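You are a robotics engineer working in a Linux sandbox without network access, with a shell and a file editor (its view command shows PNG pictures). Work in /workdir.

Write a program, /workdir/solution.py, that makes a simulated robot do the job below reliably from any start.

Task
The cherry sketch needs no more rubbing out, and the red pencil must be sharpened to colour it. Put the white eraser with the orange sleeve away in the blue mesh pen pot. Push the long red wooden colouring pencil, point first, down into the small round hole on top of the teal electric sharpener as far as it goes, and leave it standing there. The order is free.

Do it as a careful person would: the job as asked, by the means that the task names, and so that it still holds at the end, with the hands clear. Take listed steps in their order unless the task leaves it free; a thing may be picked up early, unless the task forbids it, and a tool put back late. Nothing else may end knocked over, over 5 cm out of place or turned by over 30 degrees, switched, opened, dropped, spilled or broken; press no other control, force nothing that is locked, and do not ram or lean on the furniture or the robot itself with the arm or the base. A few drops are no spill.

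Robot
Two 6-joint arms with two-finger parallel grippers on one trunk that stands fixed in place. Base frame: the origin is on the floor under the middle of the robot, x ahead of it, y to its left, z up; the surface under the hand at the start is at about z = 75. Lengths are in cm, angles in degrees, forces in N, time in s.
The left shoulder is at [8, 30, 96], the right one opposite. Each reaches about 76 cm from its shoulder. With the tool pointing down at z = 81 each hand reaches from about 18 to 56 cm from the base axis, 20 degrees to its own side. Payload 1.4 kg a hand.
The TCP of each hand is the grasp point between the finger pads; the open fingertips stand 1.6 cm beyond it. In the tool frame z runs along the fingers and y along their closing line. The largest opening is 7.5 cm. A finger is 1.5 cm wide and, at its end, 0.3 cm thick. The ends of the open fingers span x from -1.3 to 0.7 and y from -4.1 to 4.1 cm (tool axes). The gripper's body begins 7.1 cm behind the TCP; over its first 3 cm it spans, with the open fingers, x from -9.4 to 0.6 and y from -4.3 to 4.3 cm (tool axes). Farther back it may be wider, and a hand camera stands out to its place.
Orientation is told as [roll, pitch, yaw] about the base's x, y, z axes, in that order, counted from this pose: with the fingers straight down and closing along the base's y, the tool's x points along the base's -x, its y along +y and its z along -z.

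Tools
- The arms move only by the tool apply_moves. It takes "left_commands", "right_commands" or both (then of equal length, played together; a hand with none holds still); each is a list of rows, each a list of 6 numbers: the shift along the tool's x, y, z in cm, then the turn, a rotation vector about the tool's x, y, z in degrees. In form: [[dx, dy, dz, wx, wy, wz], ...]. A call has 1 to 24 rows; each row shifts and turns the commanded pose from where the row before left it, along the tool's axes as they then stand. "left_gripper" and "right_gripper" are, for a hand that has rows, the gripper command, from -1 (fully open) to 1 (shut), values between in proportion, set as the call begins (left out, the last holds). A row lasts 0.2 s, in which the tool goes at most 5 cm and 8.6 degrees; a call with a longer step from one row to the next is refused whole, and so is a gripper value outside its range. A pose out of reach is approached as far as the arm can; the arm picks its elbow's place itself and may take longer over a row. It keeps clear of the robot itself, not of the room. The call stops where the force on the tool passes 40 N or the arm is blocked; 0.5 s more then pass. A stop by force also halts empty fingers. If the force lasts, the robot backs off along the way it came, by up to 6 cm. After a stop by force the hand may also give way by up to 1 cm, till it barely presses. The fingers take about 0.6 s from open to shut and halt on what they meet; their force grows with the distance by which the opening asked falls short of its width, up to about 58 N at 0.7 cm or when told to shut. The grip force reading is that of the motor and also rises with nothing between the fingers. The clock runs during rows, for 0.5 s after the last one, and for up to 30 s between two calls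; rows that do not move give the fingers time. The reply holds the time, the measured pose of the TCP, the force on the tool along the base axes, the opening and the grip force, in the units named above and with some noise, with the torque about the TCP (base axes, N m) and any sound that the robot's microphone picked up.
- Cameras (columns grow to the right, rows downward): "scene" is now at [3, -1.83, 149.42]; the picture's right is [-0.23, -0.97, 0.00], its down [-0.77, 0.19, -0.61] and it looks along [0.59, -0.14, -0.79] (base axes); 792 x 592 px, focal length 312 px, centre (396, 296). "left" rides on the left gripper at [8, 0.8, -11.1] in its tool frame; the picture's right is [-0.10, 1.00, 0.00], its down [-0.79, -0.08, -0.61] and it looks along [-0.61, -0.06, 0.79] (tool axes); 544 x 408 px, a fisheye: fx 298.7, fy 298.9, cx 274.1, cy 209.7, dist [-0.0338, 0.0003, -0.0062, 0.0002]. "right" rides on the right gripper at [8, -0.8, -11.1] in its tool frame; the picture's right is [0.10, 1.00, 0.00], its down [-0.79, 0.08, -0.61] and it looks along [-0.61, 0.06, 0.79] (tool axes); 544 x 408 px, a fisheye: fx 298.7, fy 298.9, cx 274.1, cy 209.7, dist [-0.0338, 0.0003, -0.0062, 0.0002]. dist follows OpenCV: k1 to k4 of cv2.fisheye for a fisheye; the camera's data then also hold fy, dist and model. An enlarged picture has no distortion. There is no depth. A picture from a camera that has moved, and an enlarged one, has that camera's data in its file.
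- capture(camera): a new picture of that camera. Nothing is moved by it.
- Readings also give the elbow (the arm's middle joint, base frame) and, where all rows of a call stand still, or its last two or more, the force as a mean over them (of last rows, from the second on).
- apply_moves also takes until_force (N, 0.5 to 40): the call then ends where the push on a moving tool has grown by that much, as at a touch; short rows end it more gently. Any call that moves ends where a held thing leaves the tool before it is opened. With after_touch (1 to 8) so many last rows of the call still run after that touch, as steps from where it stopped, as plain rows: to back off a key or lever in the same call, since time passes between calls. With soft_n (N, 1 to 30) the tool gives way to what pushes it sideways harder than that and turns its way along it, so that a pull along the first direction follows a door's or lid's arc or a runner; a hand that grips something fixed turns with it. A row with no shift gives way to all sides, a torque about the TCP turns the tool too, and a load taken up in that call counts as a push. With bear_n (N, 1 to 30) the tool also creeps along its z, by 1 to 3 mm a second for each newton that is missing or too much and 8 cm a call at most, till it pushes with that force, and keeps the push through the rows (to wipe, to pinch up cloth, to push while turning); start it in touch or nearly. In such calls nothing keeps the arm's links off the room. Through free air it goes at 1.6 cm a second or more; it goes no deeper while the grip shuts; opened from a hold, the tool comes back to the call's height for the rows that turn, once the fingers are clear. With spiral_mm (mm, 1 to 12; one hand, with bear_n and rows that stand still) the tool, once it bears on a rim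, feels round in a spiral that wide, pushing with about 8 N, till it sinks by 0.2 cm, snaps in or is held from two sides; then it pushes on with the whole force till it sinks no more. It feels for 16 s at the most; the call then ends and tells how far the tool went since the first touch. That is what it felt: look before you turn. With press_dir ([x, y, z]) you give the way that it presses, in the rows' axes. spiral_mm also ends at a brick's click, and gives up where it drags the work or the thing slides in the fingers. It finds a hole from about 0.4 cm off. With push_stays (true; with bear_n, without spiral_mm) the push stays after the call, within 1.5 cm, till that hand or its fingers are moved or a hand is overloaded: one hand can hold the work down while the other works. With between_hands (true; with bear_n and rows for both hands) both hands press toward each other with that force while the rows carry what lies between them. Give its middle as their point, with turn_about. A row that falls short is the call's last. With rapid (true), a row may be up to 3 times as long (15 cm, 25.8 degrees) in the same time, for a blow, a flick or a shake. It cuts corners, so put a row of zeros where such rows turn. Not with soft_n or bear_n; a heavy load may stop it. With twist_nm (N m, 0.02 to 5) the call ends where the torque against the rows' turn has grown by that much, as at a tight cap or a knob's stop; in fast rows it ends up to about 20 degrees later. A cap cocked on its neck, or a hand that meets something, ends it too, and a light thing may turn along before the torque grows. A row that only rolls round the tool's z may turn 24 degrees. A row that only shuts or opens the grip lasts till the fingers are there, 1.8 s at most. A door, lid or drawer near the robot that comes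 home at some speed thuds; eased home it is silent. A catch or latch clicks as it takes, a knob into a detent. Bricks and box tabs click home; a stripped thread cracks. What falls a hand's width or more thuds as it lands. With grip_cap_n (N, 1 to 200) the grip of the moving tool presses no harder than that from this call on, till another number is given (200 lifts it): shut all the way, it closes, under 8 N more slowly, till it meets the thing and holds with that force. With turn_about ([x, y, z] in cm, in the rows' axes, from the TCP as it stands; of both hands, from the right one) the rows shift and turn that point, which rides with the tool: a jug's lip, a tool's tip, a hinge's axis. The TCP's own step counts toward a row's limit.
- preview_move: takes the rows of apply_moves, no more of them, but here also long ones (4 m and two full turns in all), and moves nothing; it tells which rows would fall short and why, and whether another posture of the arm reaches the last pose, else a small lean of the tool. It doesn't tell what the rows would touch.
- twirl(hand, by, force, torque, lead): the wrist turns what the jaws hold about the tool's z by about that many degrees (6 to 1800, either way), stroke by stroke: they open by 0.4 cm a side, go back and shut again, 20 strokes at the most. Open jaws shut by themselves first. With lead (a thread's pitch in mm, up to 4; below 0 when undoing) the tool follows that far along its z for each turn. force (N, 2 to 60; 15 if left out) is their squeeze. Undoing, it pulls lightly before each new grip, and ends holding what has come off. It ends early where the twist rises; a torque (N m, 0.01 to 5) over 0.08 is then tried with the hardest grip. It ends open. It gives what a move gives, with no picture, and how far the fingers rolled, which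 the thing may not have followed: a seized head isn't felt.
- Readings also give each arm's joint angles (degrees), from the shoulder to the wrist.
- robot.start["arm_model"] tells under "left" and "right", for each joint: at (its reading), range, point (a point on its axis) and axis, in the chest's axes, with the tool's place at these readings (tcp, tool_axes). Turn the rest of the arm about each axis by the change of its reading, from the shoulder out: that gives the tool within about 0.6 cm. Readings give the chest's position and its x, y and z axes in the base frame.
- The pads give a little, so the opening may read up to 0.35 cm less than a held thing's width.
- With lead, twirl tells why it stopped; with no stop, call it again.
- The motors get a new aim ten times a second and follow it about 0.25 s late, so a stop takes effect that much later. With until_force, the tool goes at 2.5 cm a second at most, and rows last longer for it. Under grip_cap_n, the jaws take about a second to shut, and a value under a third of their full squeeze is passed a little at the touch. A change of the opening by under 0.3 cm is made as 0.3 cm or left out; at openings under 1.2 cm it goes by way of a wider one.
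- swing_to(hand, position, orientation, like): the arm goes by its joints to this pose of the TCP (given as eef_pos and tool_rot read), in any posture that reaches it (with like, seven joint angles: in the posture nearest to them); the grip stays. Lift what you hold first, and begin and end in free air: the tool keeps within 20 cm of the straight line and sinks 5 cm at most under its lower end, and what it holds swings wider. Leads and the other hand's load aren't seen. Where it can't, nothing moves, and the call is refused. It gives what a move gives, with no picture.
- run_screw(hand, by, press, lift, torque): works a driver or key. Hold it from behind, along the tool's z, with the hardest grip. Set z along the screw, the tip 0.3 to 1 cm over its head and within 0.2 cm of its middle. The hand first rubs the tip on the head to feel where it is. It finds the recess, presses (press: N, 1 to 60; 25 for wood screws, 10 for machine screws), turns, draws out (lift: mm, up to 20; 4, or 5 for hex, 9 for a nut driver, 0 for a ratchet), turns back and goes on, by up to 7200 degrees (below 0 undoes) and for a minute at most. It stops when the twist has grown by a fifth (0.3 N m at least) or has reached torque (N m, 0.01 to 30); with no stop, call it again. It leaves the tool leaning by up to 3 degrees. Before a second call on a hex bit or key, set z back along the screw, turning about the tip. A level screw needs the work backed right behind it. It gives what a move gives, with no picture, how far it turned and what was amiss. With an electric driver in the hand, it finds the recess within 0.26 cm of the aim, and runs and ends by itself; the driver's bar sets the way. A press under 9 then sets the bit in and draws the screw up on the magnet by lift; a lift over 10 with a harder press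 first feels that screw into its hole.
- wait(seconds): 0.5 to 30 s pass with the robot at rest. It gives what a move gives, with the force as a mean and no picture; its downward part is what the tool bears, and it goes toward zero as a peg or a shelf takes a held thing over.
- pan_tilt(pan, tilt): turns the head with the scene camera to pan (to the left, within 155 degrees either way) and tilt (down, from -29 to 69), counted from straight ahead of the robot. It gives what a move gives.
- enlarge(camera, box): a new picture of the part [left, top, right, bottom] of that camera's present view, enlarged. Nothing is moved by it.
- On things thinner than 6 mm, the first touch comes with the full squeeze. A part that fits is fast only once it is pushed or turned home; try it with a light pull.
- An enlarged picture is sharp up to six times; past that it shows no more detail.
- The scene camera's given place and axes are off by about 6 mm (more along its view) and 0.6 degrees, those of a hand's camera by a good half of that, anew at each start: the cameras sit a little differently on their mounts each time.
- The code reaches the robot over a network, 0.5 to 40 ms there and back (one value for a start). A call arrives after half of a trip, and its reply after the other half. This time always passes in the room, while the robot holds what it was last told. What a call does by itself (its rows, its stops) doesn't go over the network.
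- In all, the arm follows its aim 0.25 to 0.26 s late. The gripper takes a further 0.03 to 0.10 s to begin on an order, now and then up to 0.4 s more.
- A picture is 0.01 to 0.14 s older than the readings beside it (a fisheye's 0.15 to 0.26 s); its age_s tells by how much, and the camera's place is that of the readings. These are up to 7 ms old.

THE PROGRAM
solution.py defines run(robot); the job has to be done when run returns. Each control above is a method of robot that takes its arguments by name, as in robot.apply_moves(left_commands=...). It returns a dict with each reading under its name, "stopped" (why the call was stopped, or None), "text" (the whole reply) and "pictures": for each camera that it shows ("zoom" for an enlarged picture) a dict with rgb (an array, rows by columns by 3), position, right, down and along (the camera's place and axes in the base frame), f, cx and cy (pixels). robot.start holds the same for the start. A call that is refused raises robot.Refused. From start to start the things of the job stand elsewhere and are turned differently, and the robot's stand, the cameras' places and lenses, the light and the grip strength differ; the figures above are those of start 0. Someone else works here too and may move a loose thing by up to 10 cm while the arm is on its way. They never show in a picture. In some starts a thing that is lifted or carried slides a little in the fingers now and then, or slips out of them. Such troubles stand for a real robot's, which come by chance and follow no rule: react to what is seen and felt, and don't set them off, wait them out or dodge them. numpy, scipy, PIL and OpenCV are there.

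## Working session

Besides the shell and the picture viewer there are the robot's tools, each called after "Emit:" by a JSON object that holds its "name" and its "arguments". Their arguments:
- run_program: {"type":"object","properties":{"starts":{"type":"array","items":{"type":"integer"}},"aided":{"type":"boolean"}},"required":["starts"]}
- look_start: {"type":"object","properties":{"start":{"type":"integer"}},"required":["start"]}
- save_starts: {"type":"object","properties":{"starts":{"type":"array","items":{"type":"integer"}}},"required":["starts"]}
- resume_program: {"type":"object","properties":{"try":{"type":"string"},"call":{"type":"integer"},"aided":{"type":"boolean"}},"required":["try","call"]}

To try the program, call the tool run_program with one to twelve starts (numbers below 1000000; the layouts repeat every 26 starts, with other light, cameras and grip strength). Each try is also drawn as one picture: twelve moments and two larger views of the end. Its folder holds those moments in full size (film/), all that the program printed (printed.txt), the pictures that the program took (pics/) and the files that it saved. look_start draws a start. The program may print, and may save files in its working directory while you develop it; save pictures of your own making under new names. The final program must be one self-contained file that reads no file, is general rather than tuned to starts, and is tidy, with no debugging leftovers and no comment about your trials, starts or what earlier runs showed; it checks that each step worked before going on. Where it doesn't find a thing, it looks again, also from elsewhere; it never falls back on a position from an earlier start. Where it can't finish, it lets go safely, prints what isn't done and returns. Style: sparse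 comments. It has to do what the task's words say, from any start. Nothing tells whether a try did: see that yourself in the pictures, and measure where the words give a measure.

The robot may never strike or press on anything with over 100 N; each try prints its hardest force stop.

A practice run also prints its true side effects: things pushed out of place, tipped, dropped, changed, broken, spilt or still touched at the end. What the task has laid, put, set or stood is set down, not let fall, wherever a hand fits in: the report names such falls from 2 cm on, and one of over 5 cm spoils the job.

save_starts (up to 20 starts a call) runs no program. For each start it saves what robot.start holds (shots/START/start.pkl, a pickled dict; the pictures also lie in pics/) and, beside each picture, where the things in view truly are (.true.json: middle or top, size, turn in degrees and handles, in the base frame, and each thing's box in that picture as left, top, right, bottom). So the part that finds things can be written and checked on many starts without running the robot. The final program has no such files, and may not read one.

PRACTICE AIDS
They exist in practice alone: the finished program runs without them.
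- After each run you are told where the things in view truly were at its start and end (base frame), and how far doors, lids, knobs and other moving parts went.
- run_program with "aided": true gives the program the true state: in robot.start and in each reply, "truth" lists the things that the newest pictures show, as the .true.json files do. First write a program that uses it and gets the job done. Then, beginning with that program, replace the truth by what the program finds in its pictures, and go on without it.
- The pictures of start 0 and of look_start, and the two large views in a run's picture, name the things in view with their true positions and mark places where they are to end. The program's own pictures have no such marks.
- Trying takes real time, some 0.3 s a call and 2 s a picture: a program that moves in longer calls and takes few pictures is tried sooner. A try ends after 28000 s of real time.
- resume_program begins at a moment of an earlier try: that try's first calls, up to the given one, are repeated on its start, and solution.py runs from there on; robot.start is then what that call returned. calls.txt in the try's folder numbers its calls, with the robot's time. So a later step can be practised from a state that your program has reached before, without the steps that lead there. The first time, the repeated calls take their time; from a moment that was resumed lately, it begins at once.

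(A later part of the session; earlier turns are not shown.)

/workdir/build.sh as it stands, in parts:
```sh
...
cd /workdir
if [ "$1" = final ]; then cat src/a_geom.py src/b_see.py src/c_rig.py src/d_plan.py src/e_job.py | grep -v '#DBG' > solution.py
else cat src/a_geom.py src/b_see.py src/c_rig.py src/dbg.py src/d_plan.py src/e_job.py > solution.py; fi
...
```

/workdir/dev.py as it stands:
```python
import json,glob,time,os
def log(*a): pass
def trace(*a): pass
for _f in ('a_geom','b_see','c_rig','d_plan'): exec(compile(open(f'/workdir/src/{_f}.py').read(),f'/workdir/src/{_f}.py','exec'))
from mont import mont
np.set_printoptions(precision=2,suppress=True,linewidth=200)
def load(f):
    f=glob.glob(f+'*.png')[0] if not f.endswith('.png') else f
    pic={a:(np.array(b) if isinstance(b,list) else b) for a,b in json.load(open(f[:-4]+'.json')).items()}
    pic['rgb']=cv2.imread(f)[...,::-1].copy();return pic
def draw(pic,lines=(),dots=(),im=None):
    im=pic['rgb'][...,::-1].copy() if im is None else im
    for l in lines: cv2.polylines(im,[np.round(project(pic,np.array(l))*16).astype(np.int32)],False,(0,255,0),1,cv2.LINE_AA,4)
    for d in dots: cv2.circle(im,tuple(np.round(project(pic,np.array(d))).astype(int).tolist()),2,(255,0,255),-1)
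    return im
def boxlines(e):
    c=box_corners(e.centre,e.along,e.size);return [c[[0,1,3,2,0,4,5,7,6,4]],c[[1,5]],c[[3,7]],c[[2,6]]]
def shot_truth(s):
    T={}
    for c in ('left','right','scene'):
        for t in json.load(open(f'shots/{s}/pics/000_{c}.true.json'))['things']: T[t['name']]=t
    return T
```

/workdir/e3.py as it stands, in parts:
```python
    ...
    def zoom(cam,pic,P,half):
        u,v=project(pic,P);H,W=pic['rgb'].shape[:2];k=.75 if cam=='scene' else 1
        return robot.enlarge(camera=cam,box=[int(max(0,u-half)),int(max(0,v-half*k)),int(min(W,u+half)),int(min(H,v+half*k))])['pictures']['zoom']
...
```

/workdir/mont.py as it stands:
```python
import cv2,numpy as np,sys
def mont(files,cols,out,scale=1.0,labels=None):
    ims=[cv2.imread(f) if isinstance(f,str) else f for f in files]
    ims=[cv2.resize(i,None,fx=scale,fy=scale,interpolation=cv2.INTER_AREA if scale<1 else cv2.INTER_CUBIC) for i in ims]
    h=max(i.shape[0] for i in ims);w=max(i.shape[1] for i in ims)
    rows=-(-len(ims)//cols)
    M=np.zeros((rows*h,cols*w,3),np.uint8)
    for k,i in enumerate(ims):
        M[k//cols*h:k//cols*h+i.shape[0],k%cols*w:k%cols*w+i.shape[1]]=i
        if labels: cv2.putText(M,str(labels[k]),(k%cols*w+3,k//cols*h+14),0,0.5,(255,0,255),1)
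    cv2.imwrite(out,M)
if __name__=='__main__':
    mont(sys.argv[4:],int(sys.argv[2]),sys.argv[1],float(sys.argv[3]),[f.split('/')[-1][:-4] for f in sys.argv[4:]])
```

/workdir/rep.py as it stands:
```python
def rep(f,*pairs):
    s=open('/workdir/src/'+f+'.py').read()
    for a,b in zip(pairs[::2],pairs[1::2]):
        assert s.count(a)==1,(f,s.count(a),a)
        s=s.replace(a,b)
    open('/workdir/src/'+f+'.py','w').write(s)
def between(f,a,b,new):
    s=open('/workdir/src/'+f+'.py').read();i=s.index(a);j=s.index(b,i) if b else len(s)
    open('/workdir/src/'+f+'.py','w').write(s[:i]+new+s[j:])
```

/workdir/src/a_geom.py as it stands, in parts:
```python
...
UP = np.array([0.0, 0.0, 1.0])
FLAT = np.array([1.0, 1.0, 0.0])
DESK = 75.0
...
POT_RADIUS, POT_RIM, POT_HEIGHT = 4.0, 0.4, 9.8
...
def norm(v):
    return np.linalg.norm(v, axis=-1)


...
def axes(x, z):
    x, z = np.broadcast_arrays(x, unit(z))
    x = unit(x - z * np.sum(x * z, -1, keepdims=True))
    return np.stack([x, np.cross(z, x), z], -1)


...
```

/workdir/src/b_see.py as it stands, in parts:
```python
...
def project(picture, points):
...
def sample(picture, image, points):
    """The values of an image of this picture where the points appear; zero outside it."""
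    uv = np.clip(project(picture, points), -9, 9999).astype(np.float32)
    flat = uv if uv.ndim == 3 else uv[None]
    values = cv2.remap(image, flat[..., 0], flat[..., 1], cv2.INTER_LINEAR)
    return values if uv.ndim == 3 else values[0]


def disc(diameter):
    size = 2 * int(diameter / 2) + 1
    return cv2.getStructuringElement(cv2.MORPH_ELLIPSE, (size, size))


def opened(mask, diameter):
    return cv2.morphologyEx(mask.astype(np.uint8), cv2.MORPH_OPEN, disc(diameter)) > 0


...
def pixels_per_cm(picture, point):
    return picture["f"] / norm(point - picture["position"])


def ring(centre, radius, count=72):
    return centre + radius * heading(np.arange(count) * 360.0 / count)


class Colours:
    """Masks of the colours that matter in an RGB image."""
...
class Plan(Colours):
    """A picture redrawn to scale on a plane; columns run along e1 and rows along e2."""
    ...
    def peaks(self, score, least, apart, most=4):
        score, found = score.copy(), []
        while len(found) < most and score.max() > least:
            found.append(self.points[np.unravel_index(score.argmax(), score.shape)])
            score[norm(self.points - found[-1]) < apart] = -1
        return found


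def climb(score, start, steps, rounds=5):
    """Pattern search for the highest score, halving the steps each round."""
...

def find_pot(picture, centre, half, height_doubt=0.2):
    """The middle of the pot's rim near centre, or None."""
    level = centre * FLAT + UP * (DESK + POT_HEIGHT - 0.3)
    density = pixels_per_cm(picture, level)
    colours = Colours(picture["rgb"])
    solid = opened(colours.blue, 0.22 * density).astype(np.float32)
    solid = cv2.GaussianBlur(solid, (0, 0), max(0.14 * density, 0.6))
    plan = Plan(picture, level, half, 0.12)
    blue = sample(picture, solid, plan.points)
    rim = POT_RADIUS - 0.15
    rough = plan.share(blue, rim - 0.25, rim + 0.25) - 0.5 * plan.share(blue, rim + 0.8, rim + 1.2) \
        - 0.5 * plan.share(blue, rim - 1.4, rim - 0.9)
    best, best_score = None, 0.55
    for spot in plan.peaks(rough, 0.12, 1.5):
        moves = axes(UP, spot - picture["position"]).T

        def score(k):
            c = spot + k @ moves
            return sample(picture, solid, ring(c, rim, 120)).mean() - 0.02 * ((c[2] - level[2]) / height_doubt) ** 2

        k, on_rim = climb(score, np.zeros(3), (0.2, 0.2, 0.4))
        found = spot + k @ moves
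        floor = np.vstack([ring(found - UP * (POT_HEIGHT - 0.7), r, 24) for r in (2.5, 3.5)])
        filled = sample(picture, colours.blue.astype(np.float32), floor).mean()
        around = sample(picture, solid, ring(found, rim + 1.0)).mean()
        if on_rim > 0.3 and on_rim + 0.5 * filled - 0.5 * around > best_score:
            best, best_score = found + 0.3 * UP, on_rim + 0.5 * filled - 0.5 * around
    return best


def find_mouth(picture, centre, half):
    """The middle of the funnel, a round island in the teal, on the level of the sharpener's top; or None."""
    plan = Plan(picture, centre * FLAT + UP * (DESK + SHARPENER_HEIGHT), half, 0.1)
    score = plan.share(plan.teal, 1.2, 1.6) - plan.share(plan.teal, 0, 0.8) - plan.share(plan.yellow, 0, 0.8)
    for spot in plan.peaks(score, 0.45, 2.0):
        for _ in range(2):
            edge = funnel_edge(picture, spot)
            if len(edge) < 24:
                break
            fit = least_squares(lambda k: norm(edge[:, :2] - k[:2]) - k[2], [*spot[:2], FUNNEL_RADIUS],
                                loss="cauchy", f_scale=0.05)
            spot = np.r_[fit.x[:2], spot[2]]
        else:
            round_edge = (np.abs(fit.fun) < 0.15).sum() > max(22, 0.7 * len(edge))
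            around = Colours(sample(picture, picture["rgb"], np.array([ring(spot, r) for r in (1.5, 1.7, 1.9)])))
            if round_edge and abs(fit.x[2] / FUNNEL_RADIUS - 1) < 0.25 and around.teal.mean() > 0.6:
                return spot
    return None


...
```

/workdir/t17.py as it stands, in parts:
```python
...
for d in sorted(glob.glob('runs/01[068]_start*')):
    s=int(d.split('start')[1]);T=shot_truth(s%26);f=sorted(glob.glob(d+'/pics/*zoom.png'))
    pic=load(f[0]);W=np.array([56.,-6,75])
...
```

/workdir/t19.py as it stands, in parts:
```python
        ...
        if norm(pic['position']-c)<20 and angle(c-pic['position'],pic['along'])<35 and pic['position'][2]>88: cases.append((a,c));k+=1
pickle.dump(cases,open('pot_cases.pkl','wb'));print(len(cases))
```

```bash
cd /workdir && cat > /tmp/e.py <<'E'
from rep import *
between('b_see','def find_pot','def find_mouth','''def find_pot(picture, centre, half, height_doubt=0.2):
    """The middle of the pot's rim near centre, or None."""
    level = centre * FLAT + UP * (DESK + POT_HEIGHT - 0.3)
    density, rim = pixels_per_cm(picture, level), POT_RADIUS - 0.15
    blue = Colours(picture["rgb"]).blue
    solid = cv2.dilate(opened(blue, max(2, 0.12 * density)).astype(np.float32), disc(0.2 * density))
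    bands = solid - 0.4 * opened(solid, 2.0 * density).astype(np.float32)
    bands = cv2.GaussianBlur(bands, (0, 0), max(0.14 * density, 0.6))
    plan = Plan(picture, level, half, 0.12)
    flat = sample(picture, bands, plan.points)
    rough = plan.share(flat, rim - 0.3, rim + 0.3)
    rough -= 0.4 * (plan.share(flat, rim + 0.9, rim + 1.3) + plan.share(flat, rim - 1.6, rim - 1.1))
    best, best_score = None, 0.7
    for spot in plan.peaks(rough, 0.08, 1.5, most=6):
        moves = axes(UP, spot - picture["position"]).T

        def share(image, k, radius, depth=0.0):
            tilt = Rotation.from_rotvec([k[3], k[4], 0], degrees=True).as_matrix()
            return sample(picture, image, spot + k[:3] @ moves + ring(-depth * UP, radius, 120) @ tilt.T).mean()

        def score(k):
            unlikely = ((k[:3] @ moves)[2] ** 2 + (k[3] ** 2 + k[4] ** 2) / 64) / height_doubt ** 2
            return share(bands, k, rim) + 0.3 * share(solid, k, 3.6, POT_HEIGHT - 0.7) - 0.015 * unlikely

        k, _ = climb(score, np.zeros(5), (0.3, 0.3, 0.5, 4, 4))
        on_rim, around = share(bands, k, rim), share(bands, k, rim + 1.1)
        filled = share(blue.astype(np.float32), k, 3.0, POT_HEIGHT - 0.7)
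        if on_rim > 0.35 and on_rim + 0.5 * (filled - around) > best_score:
            best, best_score = spot + k[:3] @ moves + 0.3 * UP, on_rim + 0.5 * (filled - around)
    return best


''')
E
python3 /tmp/e.py; cat > t20.py <<'E'
from dev import *
import pickle,sys
src=open('src/b_see.py').read()
i=src.index('def find_pot');j=src.index('def find_mouth')
f=src[i:j].replace("        if on_rim >","        OUT.append((spot+k[:3]@moves-centre,on_rim,filled,around,k[3:]))\n        if on_rim >")
OUT=[];exec(f)
def show(name,p,c,t):
    OUT.sort(key=lambda o:-(o[1]+.5*(o[2]-o[3])))
    o2=[o for o in OUT if norm(o[0]-OUT[0][0])>1.0][:1] if OUT else []
    print(name,None if p is None else (p-c).round(1),' | '.join('%s r%.2f f%.2f a%.2f %s'%(o[0].round(1) if n or p is None else '',*o[1:4],o[4].round()) for n,o in enumerate(OUT[:1]+o2)),'%.1fs'%(time.time()-t))
ims=[]
if sys.argv[1]=='h':
  for a,c in pickle.load(open('pot_cases.pkl','rb'))[5:]:
    OUT.clear();t=time.time();pic=load(a);p=find_pot(pic,c,(12,12),0.8);show(a[5:8]+a[14:16]+' '+a[-13:-10],p,c,t)
else:
  for d in sorted(glob.glob('runs/01[0689]_start*')):
    s=int(d.split('start')[1]);T=shot_truth(s%26);pic=load(sorted(glob.glob(d+'/pics/*zoom.png'))[0]);W=np.array([56.,-6,75])
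    OUT.clear();t=time.time();p=find_pot(pic,W,(25,42));show(d[5:],p,np.array(T['pen pot']['centre'])+4.9*UP,t)
E
python3 t20.py h; python3 t20.py s
```

```text
00845 031 [ 6.5 -4.2 -1.2]  r0.59 f1.00 a0.04 [1. 4.] | [-0.9 -5.3 -1.1] r0.25 f0.05 a0.06 [2. 0.] 0.2s
00845 035 [-0.4 -0.3  1.2]  r0.61 f1.00 a0.07 [2. 4.] | [-6.1  5.   1.3] r0.18 f0.13 a0.09 [-4. -3.] 0.2s
01041 040 [-0.2 -1.2  0.1]  r0.53 f1.00 a0.10 [-2.  0.] | [ 6.8 -4.5 -0.5] r0.10 f0.14 a0.02 [4. 0.] 0.1s
01041 044 [ 0.1  0.1 -0.3]  r0.52 f1.00 a0.09 [-2.  0.] | [ 3.5  6.4 -0.7] r0.09 f0.12 a0.00 [-2.  3.] 0.1s
01042 045 [-0.3  0.1 -0.4]  r0.64 f0.86 a0.08 [ 1. -0.] | [-1.8  0.1 -0.3] r0.33 f0.76 a0.12 [-4. -7.] 0.2s
01044 083 [-0.1 -5.6  0.6]  r0.66 f1.00 a0.09 [ 3. -4.] | [ 7.8 -9.1 -0.5] r0.17 f0.27 a0.09 [0. 1.] 0.2s
01044 091 [-0.5 -5.6  0.9]  r0.82 f1.00 a0.11 [ 2. -4.] | [ 0.9 -6.7  0.4] r0.57 f1.00 a0.20 [10.  1.] 0.2s
01044 099 [-1.8 -5.7  0.9]  r0.89 f1.00 a0.13 [ 2. -4.] | [-0.4 -5.8  0.3] r0.61 f1.00 a0.22 [-1.  3.] 0.2s
01044 107 [-2.4 -5.4  0.6]  r0.82 f1.00 a0.09 [ 2. -5.] | [-1.  -5.7  0. ] r0.54 f1.00 a0.17 [-0.  2.] 0.2s
01044 115 [-3.1 -5.   0.8]  r0.90 f1.00 a0.12 [ 0. -4.] | [-1.6 -5.6  0. ] r0.61 f1.00 a0.22 [-2.  3.] 0.2s
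01044 247 [ 0.8 -3.3 -0.2]  r0.46 f1.00 a0.11 [-1. -8.] | [ 2.  -4.  -0.7] r0.27 f1.00 a0.10 [4. 1.] 0.2s
01044 252 [ 0.8 -0.3  0. ]  r0.46 f1.00 a0.10 [-3. -4.] | [ 1.5 -1.1 -1.3] r0.40 f1.00 a0.15 [ 0. -7.] 0.2s
01046 053 [-1.2 -0.4  1. ]  r0.45 f0.96 a0.11 [ 1. -2.] | [ 5.4 -5.4 -0.5] r0.10 f0.21 a0.01 [3. 4.] 0.1s
01046 057 None [-0.2 -0.3 -0.5] r0.31 f0.97 a0.11 [ 1. -8.] | [ 0.8 -0.  -0.4] r0.31 f0.97 a0.12 [2. 1.] 0.1s
01047 040 [-1.5 -0.5  0.1]  r0.62 f1.00 a0.10 [-0.  0.] | [-8.1  3.1 -0.5] r0.14 f0.12 a0.09 [-2. -4.] 0.1s
01047 043 [-0.8 -0.4  0.6]  r0.59 f1.00 a0.10 [-2.  3.] | [ 5.4 -4.4 -0. ] r0.09 f0.13 a0.01 [1. 4.] 0.1s
01643 115 [-2.1  0.4 -0.4]  r0.57 f0.80 a0.10 [-0.  0.] | [-3.   0.1  0. ] r0.51 f0.76 a0.02 [ 1. -2.] 0.2s
01643 118 [ 0.5  0.5 -0.3]  r0.51 f1.00 a0.10 [0. 6.] | [-1.1  0.1  0.4] r0.34 f1.00 a0.09 [ 2. -2.] 0.2s
01644 067 [-0.6 -0.6  0.8]  r0.57 f0.98 a0.10 [ 3. -4.] | [-1.9  0.3 -0.4] r0.18 f0.54 a0.10 [ 0. -2.] 0.2s
01646 055 [-1.4 -5.8  0.6]  r0.62 f0.98 a0.10 [ 1. -4.] | [ 6.  -8.6 -0.3] r0.12 f0.21 a0.05 [2. 4.] 0.1s
01646 059 None [ 0.7 -0.8 -0.8] r0.35 f0.98 a0.13 [ 0. -4.] | [ 5.8 -6.2 -0.8] r0.10 f0.16 a0.01 [5. 0.] 0.1s
01647 042 [-1.6 -0.4  0.1]  r0.61 f0.99 a0.10 [ 0. -0.] | [ 1.4  6.1 -0.2] r0.10 f0.15 a0.01 [-4.  2.] 0.1s
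01647 045 [-0.9 -0.4  0.6]  r0.59 f1.00 a0.10 [-2.  3.] | [-5.1 -6.4 -0.4] r0.14 f0.14 a0.10 [ 4. -2.] 0.1s
01648 045 [-0.3 -0.1  0.6]  r0.51 f0.98 a0.10 [ 0. -2.] | [-4.7 -3.9 -0.8] r0.16 f0.17 a0.08 [2. 0.] 0.2s
01649 042 [ 0.5 -0.7  0.4]  r0.60 f0.89 a0.11 [-2. -4.] | [ 2.5 -1.  -0.4] r0.34 f1.00 a0.11 [4. 4.] 0.2s
01649 046 [ 0.7  0.1 -0.2]  r0.59 f0.87 a0.09 [-2. -3.] | [ 3.1  0.2 -1.2] r0.28 f1.00 a0.07 [1. 6.] 0.2s
01650 043 [ 0.2 -1.4 -0.2]  r0.43 f1.00 a0.11 [-3. -2.] | [ 4.7 -6.7 -0.3] r0.14 f0.25 a0.02 [4. 4.] 0.2s
01650 046 [-0.  -0.2  0.2]  r0.47 f0.99 a0.10 [ 2. -1.] | [ 4.3 -6.5 -0.7] r0.12 f0.19 a0.01 [3. 2.] 0.2s
01651 040 [ 0.  -0.2 -0.2]  r0.50 f1.00 a0.09 [2. 2.] | [ 5.2 -4.8 -0.5] r0.10 f0.16 a0.01 [3. 3.] 0.2s
01856 041 [-0.7  1.  -0.1]  r0.39 f0.99 a0.10 [2. 1.] | [ 1.9  7.7 -0.2] r0.09 f0.18 a0.01 [-2.  2.] 0.2s
01858 049 [-0.5 -1.   0.3]  r0.58 f1.00 a0.10 [ 0. -0.] | [-5.1 -4.8 -0.6] r0.14 f0.20 a0.09 [ 3. -2.] 0.2s
01858 052 [-0.3 -0.1  0. ]  r0.61 f1.00 a0.09 [ 1. -0.] | [ 3.2  6.7 -0.6] r0.11 f0.15 a0.01 [-1.  2.] 0.1s
01868 047 [-0.1 -0.5 -0.6]  r0.66 f0.58 a0.05 [0. 2.] | [ 5.7 -2.9 -0.6] r0.17 f0.47 a0.04 [1. 5.] 0.2s
01875 042 [ 0.3 -1.3  0.7]  r0.61 f0.86 a0.11 [-2. -3.] | [ 2.6 -1.3 -0.2] r0.34 f1.00 a0.10 [1. 6.] 0.2s
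01875 046 [ 0.4 -0.2 -0.1]  r0.62 f0.64 a0.08 [-2. -4.] | [ 2.4 -0.1 -0.9] r0.32 f0.70 a0.08 [0. 4.] 0.2s
01965 060 [ 0.3 -0.9  0.4]  r0.64 f1.00 a0.07 [ 0. -4.] | [ 1.8 -1.  -0.1] r0.37 f1.00 a0.09 [-1.  7.] 0.2s
01965 064 [ 1.1 -0.2 -0.5]  r0.64 f1.00 a0.08 [ 0. -4.] | [ 2.5 -0.3 -1.1] r0.41 f1.00 a0.07 [0. 6.] 0.2s
01969 121 [-1.9  0.9 -0.8]  r0.62 f0.93 a0.09 [0. 6.] | [-2.9  0.7 -0.7] r0.42 f0.93 a0.09 [ 0. -1.] 0.1s
01969 125 [ 0.3 -0.  -0.4]  r0.50 f1.00 a0.08 [0. 7.] | [-1.5 -0.4  0.1] r0.29 f1.00 a0.09 [ 2. -4.] 0.2s
01969 178 [-1.7  0.3 -0.7]  r0.44 f0.99 a0.10 [0. 1.] | [-2.6 -0.1 -0.4] r0.39 f0.95 a0.08 [ 4. -2.] 0.2s
01969 182 [ 0.6  0.1 -0.8]  r0.45 f1.00 a0.08 [-0.  6.] | [-1.3 -0.3 -0.1] r0.26 f1.00 a0.09 [ 2. -4.] 0.2s
01969 273 [-1.7  0.3 -0.6]  r0.57 f1.00 a0.10 [0. 6.] | [-3.1 -0.1 -0.1] r0.39 f1.00 a0.08 [ 2. -2.] 0.2s
01969 276 [ 0.4  0.1 -0.4]  r0.41 f1.00 a0.10 [0. 5.] | [-0.6 -0.2 -0. ] r0.27 f1.00 a0.10 [3. 0.] 0.2s
01975 040 [ 0.3 -1.1  0.6]  r0.54 f0.86 a0.09 [-2. -4.] | [ 2.5 -0.8 -0.2] r0.27 f1.00 a0.08 [-1.  3.] 0.2s
01975 091 [ 0.5 -1.   0.6]  r0.52 f1.00 a0.04 [-2. -3.] | [ 3.3 -0.5 -0.4] r0.28 f1.00 a0.03 [-3.  6.] 0.2s
010_start41 None [ -7.9 -21.9   9.5] r0.31 f1.00 a0.12 [-0. -1.] | [15.6  0.4  9.5] r0.21 f0.00 a0.05 [0. 0.] 0.2s
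010_start42 [ 0.5  0.2 -0. ]  r0.37 f1.00 a0.10 [-0. -1.] | [16.1 -1.2  9.5] r0.25 f0.04 a0.09 [0. 0.] 0.2s
010_start43 None [ -2.9 -14.4   9.5] r0.29 f1.00 a0.12 [ 0. -0.] | [14.6 -9.8  9.5] r0.21 f0.00 a0.06 [0. 0.] 0.2s
010_start44 None [11.1 -3.3  9.5] r0.21 f0.00 a0.04 [0. 0.] | [17.9 -6.1  9.5] r0.18 f0.00 a0.05 [0. 0.] 0.2s
010_start46 None [15.2 -3.9  9.5] r0.25 f0.00 a0.06 [0. 0.] | [21.9 -4.6  9.5] r0.23 f0.00 a0.08 [0. 0.] 0.2s
010_start47 None [16.9 -3.2  9.5] r0.21 f0.00 a0.01 [0. 0.] | [10.1 -2.   9.5] r0.19 f0.00 a0.02 [0. 0.] 0.2s
016_start43 None [ -2.9 -14.4   9.5] r0.32 f1.00 a0.12 [ 0. -0.] | [14.8 -7.2  9.5] r0.25 f0.00 a0.07 [0. 0.] 0.2s
016_start44 None [18.  -5.5  9.5] r0.18 f0.00 a0.04 [0. 0.] | [10.8 -6.7  9.5] r0.17 f0.00 a0.05 [0. 0.] 0.2s
016_start46 None [ -6.1 -25.8   9.5] r0.22 f1.00 a0.11 [-0. -0.] | [15.4 -3.8  9.5] r0.19 f0.00 a0.05 [0. 0.] 0.2s
016_start47 None [17.3  1.   9.5] r0.15 f0.00 a0.03 [0. 0.] | [17.2 -3.2  9.5] r0.15 f0.00 a0.03 [0. 0.] 0.2s
016_start48 None [17.6 -6.2  9.5] r0.24 f0.00 a0.11 [0. 0.] | [17.6 -4.5  9.5] r0.21 f0.00 a0.06 [0. 0.] 0.2s
016_start49 None [  5.7 -16.1   9.5] r0.34 f1.00 a0.09 [-0. -1.] | [15.9 -4.1  9.5] r0.25 f0.00 a0.07 [0. 0.] 0.2s
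016_start50 None [12.8 -3.7  9.5] r0.26 f0.00 a0.09 [0. 0.] | [19.  -7.3  9.5] r0.25 f0.00 a0.07 [0. 0.] 0.2s
016_start51 [-0.2 -0.8  0. ]  r0.43 f1.00 a0.11 [-0. -1.] | [15.6 -5.   9.5] r0.27 f0.00 a0.09 [0. 0.] 0.2s
018_start56 None [16.3 -1.9  9.5] r0.21 f0.00 a0.07 [0. 0.] | [23.1  0.1  9.5] r0.18 f0.00 a0.05 [0. 0.] 0.2s
018_start58 [-0.3  0.3  0. ]  r0.39 f1.00 a0.14 [0. 0.] | [10.4 -4.5  9.5] r0.26 f0.00 a0.13 [0. 0.] 0.2s
018_start65 [-0.6  0.4  0. ]  r0.48 f1.00 a0.05 [ 0. -1.] | [21.5 -7.1  9.5] r0.24 f0.00 a0.06 [0. 0.] 0.2s
018_start68 [-0.7  0.2 -0. ]  r0.40 f1.00 a0.10 [-0. -0.] | [14.8  0.4  9.5] r0.25 f0.03 a0.05 [0. 0.] 0.2s
018_start69 [0.2 0.  0. ]  r0.43 f1.00 a0.11 [ 0. -1.] | [15.7 -8.1  9.5] r0.25 f0.00 a0.06 [0. 0.] 0.2s
018_start75 [-1.9 -0.4 -0. ]  r0.48 f1.00 a0.10 [-0. -0.] | [13.3 -4.6  9.5] r0.25 f0.00 a0.07 [0. 0.] 0.2s
019_start65 [-0.5  0.4  0. ]  r0.50 f1.00 a0.05 [-0. -1.] | [22.  -3.9  9.5] r0.23 f0.00 a0.08 [0. 0.] 0.2s
019_start69 [ 0.2 -0.   0. ]  r0.40 f1.00 a0.11 [-0. -1.] | [15.8 -8.4  9.5] r0.27 f0.00 a0.09 [0. 0.] 0.2s
019_start75 [-1.9 -0.4 -0. ]  r0.50 f1.00 a0.09 [-0.  0.] | [13.4 -4.8  9.5] r0.27 f0.00 a0.09 [0. 0.] 0.2s
```

```bash
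cd /workdir && cat > t18.py <<'E'
from dev import *
import pickle
C=dict(pickle.load(open('pot_cases.pkl','rb')))
L=[(a,c) for a,c in C.items() if any(k in a for k in ('010_start46/pics/057','016_start46/pics/059','018_start56/pics/041','019_start69/pics/276'))]
for s,r in ((44,'016'),(47,'016')): L.append((sorted(glob.glob(f'runs/{r}_start{s}/pics/*zoom.png'))[0],np.array(shot_truth(s%26)['pen pot']['centre'])+4.9*UP))
rows=[]
for a,c in L:
    pic=load(a);d=pixels_per_cm(pic,c);uv=project(pic,c-2*UP);R=7*d;s=300/(2*R)
    M=np.float32([[s,0,150-s*uv[0]],[0,s,150-s*uv[1]]]);W=lambda im:cv2.warpAffine(im,M,(300,300),flags=cv2.INTER_NEAREST)
    f=cv2.GaussianBlur(pic['rgb'].astype(np.float32),(0,0),0.6);b=(f[...,2]-np.maximum(f[...,0],f[...,1]))/(f[...,2]+20)
    m=np.zeros_like(pic['rgb']);m[Colours(pic['rgb']).blue]=255
    rows.append(np.vstack([W(pic['rgb'][...,::-1].copy()),W(m),W(cv2.applyColorMap(np.clip(128+b*400,0,255).astype(np.uint8),cv2.COLORMAP_JET))]));print(d)
cv2.imwrite('/tmp/m.png',np.hstack(rows))
E
python3 t18.py
```

```text
17.010388483038952
17.023873303397142
17.850171908961933
16.832098854695573
7.995988863938628
8.379769930793167
```

View /tmp/m.png

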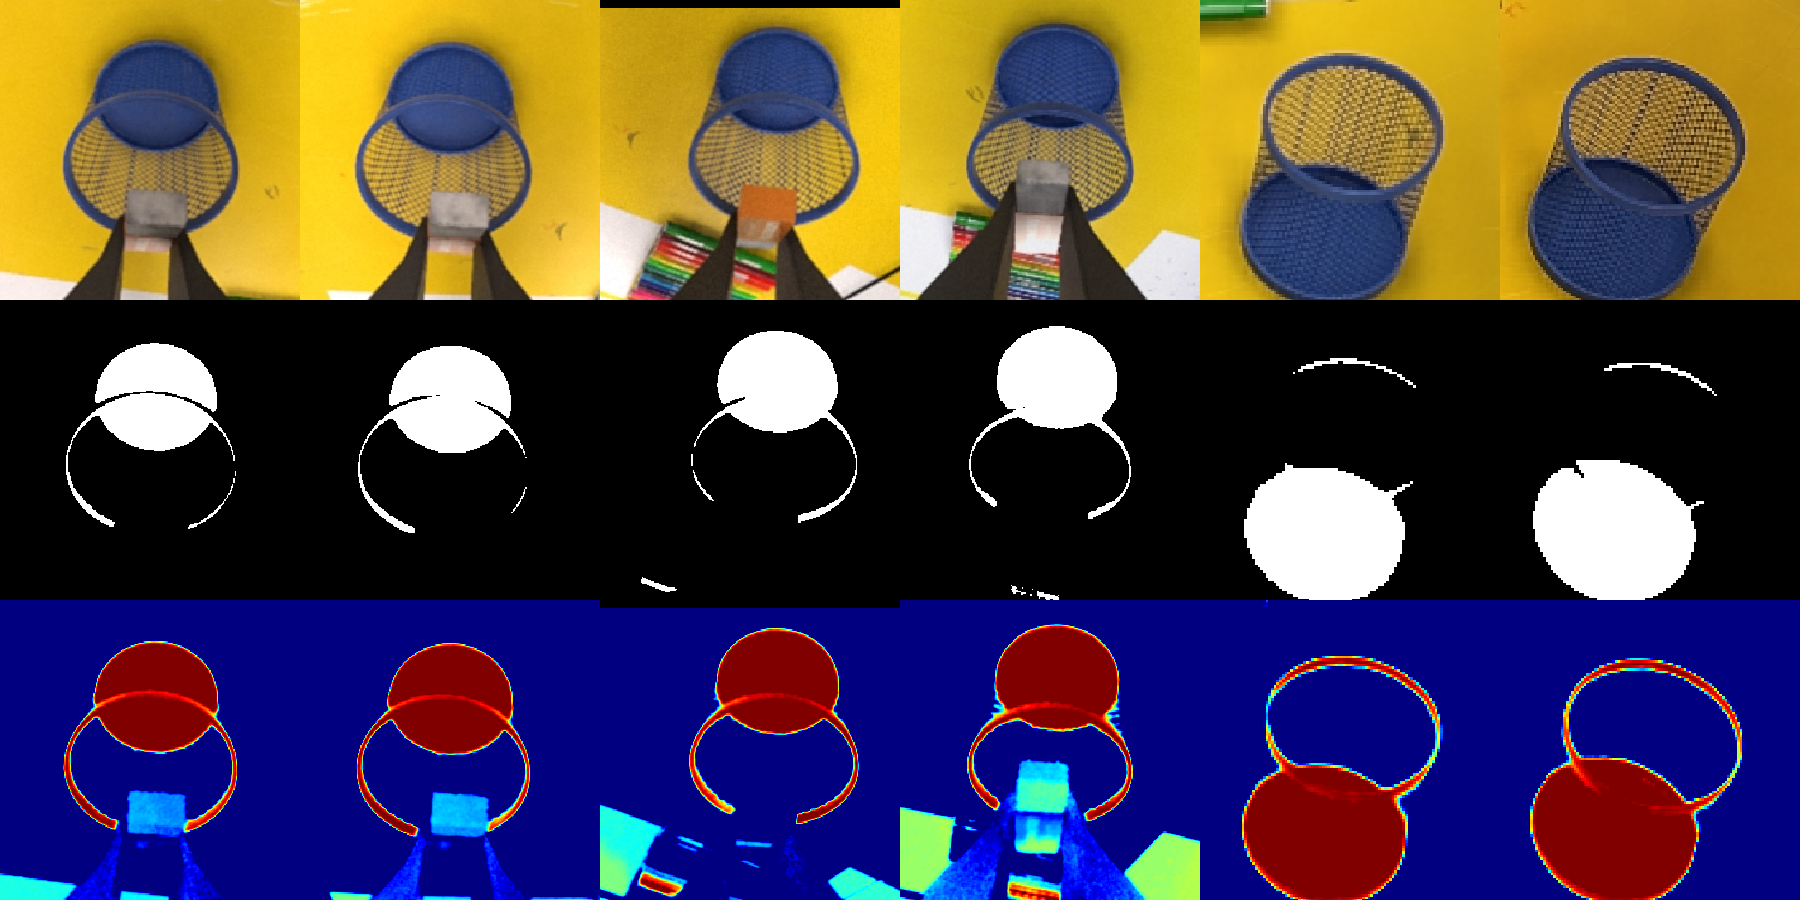

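```bash
cd /workdir && cat > /tmp/e.py <<'E'
from rep import *
between('b_see','    blue = Colours(picture["rgb"]).blue\n','    plan = Plan(picture, level, half, 0.12)','''    rgb = cv2.GaussianBlur(picture["rgb"].astype(np.float32), (0, 0), 0.6)
    blueness = np.clip((rgb[..., 2] - rgb[..., :2].max(-1)) / (rgb[..., 2] + 20), -0.06, 0.2)
    solid = opened(blueness > 0.15, 1.6 * density).astype(np.float32)
    bands = np.maximum(cv2.morphologyEx(blueness, cv2.MORPH_TOPHAT, disc(1.6 * density)) / 0.26, 0.6 * solid)
    bands = cv2.GaussianBlur(cv2.dilate(bands, disc(0.15 * density)), (0, 0), max(0.12 * density, 0.6))
''')
rep('b_see','share(blue.astype(np.float32), k, 3.0','share(solid, k, 3.0')
E
python3 /tmp/e.py; python3 t20.py h | cut -c1-105; python3 t20.py s| cut -c1-120
```

```text
00845 031 [ 6.3 -4.1 -1. ]  r0.43 f1.00 a0.07 [0. 4.] | [ 6.3  7.7 -0.6] r0.34 f0.00 a0.10 [-2.  6.] 0.3s
00845 035 [-0.4 -0.3  1.2]  r0.61 f1.00 a0.11 [1. 4.] | [5.8 9.2 0.8] r0.38 f0.00 a0.13 [-2.  8.] 0.2s
01041 040 [-0.2 -1.2  0.1]  r0.72 f1.00 a0.10 [-2.  0.] | [ 5.6 -5.3 -0.2] r0.14 f0.24 a0.04 [2. 4.] 0.2s
01041 044 [ 0.1  0.1 -0.3]  r0.71 f1.00 a0.10 [-2.  0.] | [ 4.4 -5.5 -0.6] r0.12 f0.26 a0.01 [4. 6.] 0.1s
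01042 045 [-0.5 -0.1 -0.2]  r0.78 f0.83 a0.19 [ 1. -0.] | [ 5.8 -2.7 -1.3] r0.91 f0.50 a0.54 [-1. 25.] 0.
01044 083 [-0.2 -5.6  0.6]  r0.79 f1.00 a0.12 [ 4. -4.] | [ 7.3 -6.6 -0.4] r0.22 f0.39 a0.12 [1. 8.] 0.2s
01044 091 [-0.5 -5.6  0.9]  r0.79 f1.00 a0.14 [ 2. -4.] | [ 1.6 -6.6  0.3] r0.49 f1.00 a0.18 [8. 4.] 0.3s
01044 099 [-1.8 -5.7  0.8]  r0.83 f1.00 a0.13 [ 2. -4.] | [12.7 12.2 -0.2] r0.68 f0.00 a0.48 [ 2. 16.] 0.
01044 107 [-2.3 -5.4  0.6]  r0.88 f1.00 a0.12 [ 1. -4.] | [-0.7 -5.8 -0.1] r0.57 f1.00 a0.21 [-1.  3.] 0.
01044 115 [-3.1 -5.   0.7]  r0.89 f1.00 a0.13 [ 1. -4.] | [-2.  -5.5  0. ] r0.64 f1.00 a0.24 [-3. -0.] 0.
01044 247 [-0.1 -2.3  0.9]  r0.64 f1.00 a0.10 [-1. -4.] | [ 0.7 -3.2 -0.4] r0.54 f1.00 a0.13 [-2. -7.] 0.
01044 252 [ 0.5 -0.3  0.2]  r0.75 f1.00 a0.11 [ 0. -6.] | [ 4.6 -7.6 -1.3] r0.17 f0.22 a0.04 [4. 6.] 0.3s
01046 053 [-1.2 -0.4  0.9]  r0.69 f0.99 a0.09 [ 2. -3.] | [ 5.6 -4.8 -0.3] r0.12 f0.20 a0.02 [4. 4.] 0.3s
01046 057 [-0.2  0.   0.5]  r0.68 f1.00 a0.10 [ 1. -2.] | [ 4.9 -6.  -0.9] r0.12 f0.17 a0.02 [4. 6.] 0.3s
01047 040 [-1.5 -0.5  0.1]  r0.73 f1.00 a0.10 [-0.  0.] | [ 4.6 -4.  -0.2] r0.14 f0.15 a0.03 [2. 4.] 0.2s
01047 043 [-0.8 -0.4  0.6]  r0.72 f1.00 a0.10 [-1.  3.] | [ 4.7 -5.2 -0.1] r0.12 f0.17 a0.03 [3. 4.] 0.2s
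01643 115 [-1.6  0.4 -0.6]  r0.86 f0.80 a0.10 [1. 5.] | [ 4.9 -0.5 -0.2] r0.37 f0.00 a0.15 [ 0. -4.] 0.2s
01643 118 [ 0.4  0.5 -0.2]  r0.73 f1.00 a0.10 [0. 6.] | [ 8.8  0.1 -0.2] r0.25 f0.00 a0.07 [0. 7.] 0.2s
01644 067 [-0.6 -0.6  0.8]  r0.72 f1.00 a0.10 [ 3. -4.] | [ 5.6 -4.9  0. ] r0.15 f0.17 a0.04 [2. 6.] 0.2s
01646 055 [-1.4 -5.7  0.8]  r0.85 f1.00 a0.10 [ 2. -2.] | [  5.  -10.5  -0.4] r0.14 f0.21 a0.07 [3. 4.] 0
01646 059 [-0.2 -0.3  0.7]  r0.67 f1.00 a0.10 [ 1. -2.] | [ 4.3 -6.8 -0.7] r0.13 f0.20 a0.02 [5. 4.] 0.3s
01647 042 [-1.6 -0.4  0.1]  r0.72 f1.00 a0.10 [ 0. -1.] | [ 4.  -4.7 -0.2] r0.12 f0.17 a0.03 [3. 5.] 0.2s
01647 045 [-0.8 -0.4  0.5]  r0.71 f1.00 a0.10 [-2.  2.] | [ 5.6 -3.8 -0. ] r0.13 f0.14 a0.03 [2. 4.] 0.2s
01648 045 [-0.3 -0.1  0.6]  r0.70 f0.98 a0.10 [0. 0.] | [ 2.6  6.9 -0.3] r0.14 f0.24 a0.02 [-6.  5.] 0.2s
01649 042 [ 0.6 -0.7  0.4]  r0.73 f0.99 a0.14 [-1. -5.] | [ 2.9 -0.3 -0.5] r0.50 f1.00 a0.17 [-2.  4.] 0.
01649 046 [ 1.2  0.2 -0.6]  r0.69 f1.00 a0.16 [ 0. -8.] | [ 4.6  2.1 -1. ] r0.47 f0.54 a0.30 [3. 1.] 0.2s
01650 043 [-0.5 -0.9  0.7]  r0.63 f1.00 a0.10 [-1.  0.] | [ 5.1 -0.9 -0.2] r0.18 f0.39 a0.10 [-0.  2.] 0.
01650 046 [-0.3 -0.   0.4]  r0.67 f1.00 a0.10 [-2.  0.] | [ 5.7 -0.5 -0.4] r0.17 f0.30 a0.09 [-1. -0.] 0.
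01651 040 [-0.  -0.1 -0.2]  r0.74 f1.00 a0.10 [2. 2.] | [ 4.8 -4.9 -0.4] r0.14 f0.18 a0.02 [2. 4.] 0.2s
01856 041 [-0.7  1.  -0.1]  r0.69 f1.00 a0.10 [2. 2.] | [ 0.9  8.  -0.4] r0.12 f0.22 a0.01 [-4.  4.] 0.2s
01858 049 [-0.5 -1.   0.3]  r0.72 f1.00 a0.10 [ 1. -0.] | [ 6.4 -2.9 -0.3] r0.16 f0.25 a0.06 [3. 6.] 0.2s
01858 052 [-0.3 -0.1 -0. ]  r0.73 f1.00 a0.09 [ 1. -0.] | [ 2.7  6.6 -0.6] r0.13 f0.23 a0.02 [-4.  4.] 0.
01868 047 [-0.2 -0.6 -0.6]  r0.86 f0.53 a0.26 [-2.  3.] | [ 5.7 -3.7 -1.8] r0.71 f0.31 a0.51 [-6. 22.] 0.
01875 042 [ 0.7 -1.2  0.3]  r0.69 f1.00 a0.14 [-0. -8.] | [ 2.7 -0.8 -0.3] r0.52 f1.00 a0.16 [-4.  6.] 0.
01875 046 [ 0.3 -0.2 -0.1]  r0.74 f0.62 a0.14 [-2. -3.] | [ 4.5  0.7 -1.7] r0.55 f1.00 a0.26 [-4.  6.] 0.
01965 060 [ 0.3 -0.9  0.4]  r0.60 f1.00 a0.11 [-0. -4.] | [ 2.6 -1.3 -0.4] r0.32 f1.00 a0.10 [0. 7.] 0.2s
01965 064 [ 1.2 -0.2 -0.7]  r0.64 f1.00 a0.11 [ 0. -4.] | [ 7.6 12.4 -0.9] r0.67 f0.00 a0.57 [ 0. 22.] 0.
01969 121 [-1.8  0.9 -0.9]  r0.73 f1.00 a0.11 [1. 4.] | [ 3.2 -0.1  0.1] r0.23 f0.12 a0.07 [0. 1.] 0.2s
01969 125 [ 0.3 -0.  -0.4]  r0.74 f1.00 a0.09 [0. 8.] | [-0.9 -0.2 -0.3] r0.44 f1.00 a0.11 [ 1. -2.] 0.2s
01969 178 [-1.1  0.4 -1. ]  r0.73 f1.00 a0.11 [1. 4.] | [ 3.7 -0.5 -0.1] r0.18 f0.18 a0.08 [-4.  3.] 0.2s
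01969 182 [ 0.5  0.1 -0.6]  r0.73 f1.00 a0.08 [-0.  8.] | [ 4.3 -0.2  0.2] r0.27 f0.31 a0.10 [-1.  2.] 0.
01969 273 [-1.7  0.3 -0.5]  r0.75 f1.00 a0.12 [0. 8.] | [ 4.2  3.  -0.2] r0.21 f0.00 a0.04 [-4. -4.] 0.3s
01969 276 [ 0.3  0.1 -0.2]  r0.65 f1.00 a0.10 [0. 7.] | [-1.2 -0.9 -0.3] r0.26 f1.00 a0.14 [ 5. -3.] 0.2s
01975 040 [ 0.2 -1.1  0.6]  r0.72 f0.86 a0.14 [-1. -4.] | [ 2.6 -0.6 -0.3] r0.50 f1.00 a0.17 [-3.  4.] 0.
01975 091 [ 0.4 -1.   0.7]  r0.75 f1.00 a0.13 [-2. -2.] | [ 2.9 -0.3 -0.2] r0.56 f1.00 a0.24 [-5.  6.] 0.
010_start41 [ 0.1 -0.1  0. ]  r0.72 f1.00 a0.12 [-0. -1.] | [15.6 -2.9  9.5] r0.21 f0.00 a0.11 [0. 0.] 0.3s
010_start42 [0.5 0.2 0. ]  r0.71 f1.00 a0.10 [-0. -0.] | [12.6 -4.4  9.5] r0.19 f0.22 a0.09 [-0.  0.] 0.3s
010_start43 [-0.5  1.3 -0. ]  r0.70 f1.00 a0.12 [ 0. -0.] | [ -8.1 -13.2   9.5] r0.28 f0.25 a0.04 [-0.  0.] 0.3s
010_start44 [0.1 0.2 0. ]  r0.58 f1.00 a0.12 [-0. -1.] | [11.1 -4.3  9.5] r0.21 f0.00 a0.07 [0. 0.] 0.2s
010_start46 [-0.1  0.6 -0. ]  r0.70 f1.00 a0.11 [0. 0.] | [15.4 -4.6  9.5] r0.22 f0.00 a0.10 [0. 0.] 0.3s
010_start47 [-0.2  0.4  0. ]  r0.63 f1.00 a0.13 [0. 0.] | [10.1 -5.4  9.5] r0.21 f0.00 a0.08 [0. 0.] 0.3s
016_start43 [-0.5  1.3 -0. ]  r0.69 f1.00 a0.12 [ 0. -0.] | [14.8 -7.8  9.5] r0.22 f0.00 a0.09 [0. 0.] 0.3s
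016_start44 [0.1 0.2 0. ]  r0.58 f1.00 a0.12 [-0. -1.] | [10.8 -9.3  9.5] r0.20 f0.00 a0.08 [0. 0.] 0.2s
016_start46 [-0.1  0.6 -0. ]  r0.69 f1.00 a0.11 [-0.  0.] | [15.  -9.7  9.5] r0.21 f0.00 a0.09 [0. 0.] 0.3s
016_start47 [-0.2  0.4  0. ]  r0.64 f1.00 a0.13 [0. 0.] | [10.1 -5.4  9.5] r0.21 f0.00 a0.07 [0. 0.] 0.2s
016_start48 [ 1.5 -1.3  0.1]  r0.59 f1.00 a0.11 [-1. -2.] | [ 17.3 -11.2   9.5] r0.19 f0.00 a0.07 [0. 0.] 0.3s
016_start49 [ 0.3 -0.2  0. ]  r0.64 f1.00 a0.10 [-0. -1.] | [  2.1 -13.1   9.5] r0.25 f0.30 a0.18 [ 0. -0.] 0.4s
016_start50 [ 1.2  0.7 -0. ]  r0.61 f1.00 a0.09 [-0. -1.] | [ -4.9 -27.9   9.5] r0.29 f0.13 a0.08 [-0.  0.] 0.3s
016_start51 [-0.3 -0.8  0.1]  r0.73 f1.00 a0.12 [-1. -1.] | [ 15.2 -10.6   9.5] r0.24 f0.00 a0.14 [0. 0.] 0.3s
018_start56 [ 0.6 -0.9  0.1]  r0.60 f1.00 a0.12 [-0. -1.] | [16.3 -6.   9.5] r0.20 f0.00 a0.10 [0. 0.] 0.3s
018_start58 [-0.3  0.3  0. ]  r0.72 f1.00 a0.14 [0. 0.] | [-16.8  -9.8   9.5] r0.25 f0.41 a0.12 [0. 0.] 0.3s
018_start65 [-0.6  0.4  0. ]  r0.63 f1.00 a0.06 [ 0. -0.] | [  0.6 -27.8   9.5] r0.33 f0.04 a0.13 [ 0. -0.] 0.4s
018_start68 [-0.7  0.2 -0. ]  r0.73 f1.00 a0.10 [0. 0.] | [11.2 -4.   9.5] r0.18 f0.22 a0.08 [0. 0.] 0.3s
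018_start69 [0.2 0.  0. ]  r0.73 f1.00 a0.12 [-0. -0.] | [ -7.5 -14.3   9.5] r0.28 f0.24 a0.05 [-0.  0.] 0.3s
018_start75 [-1.9 -0.4 -0. ]  r0.67 f1.00 a0.10 [0. 0.] | [ -0.1 -13.3   9.5] r0.26 f0.30 a0.18 [ 0. -0.] 0.3s
019_start65 [-0.6  0.4  0. ]  r0.63 f1.00 a0.06 [-0. -0.] | [  1.2 -26.6   9.5] r0.31 f0.00 a0.21 [ 0. -0.] 0.4s
019_start69 [ 0.2 -0.   0. ]  r0.71 f1.00 a0.12 [-0. -0.] | [ 16.4 -14.    9.5] r0.21 f0.00 a0.08 [0. 0.] 0.3s
019_start75 [-1.9 -0.4 -0. ]  r0.68 f1.00 a0.10 [0. 0.] | [  0.  -13.4   9.5] r0.25 f0.32 a0.18 [ 0. -0.] 0.3s
```

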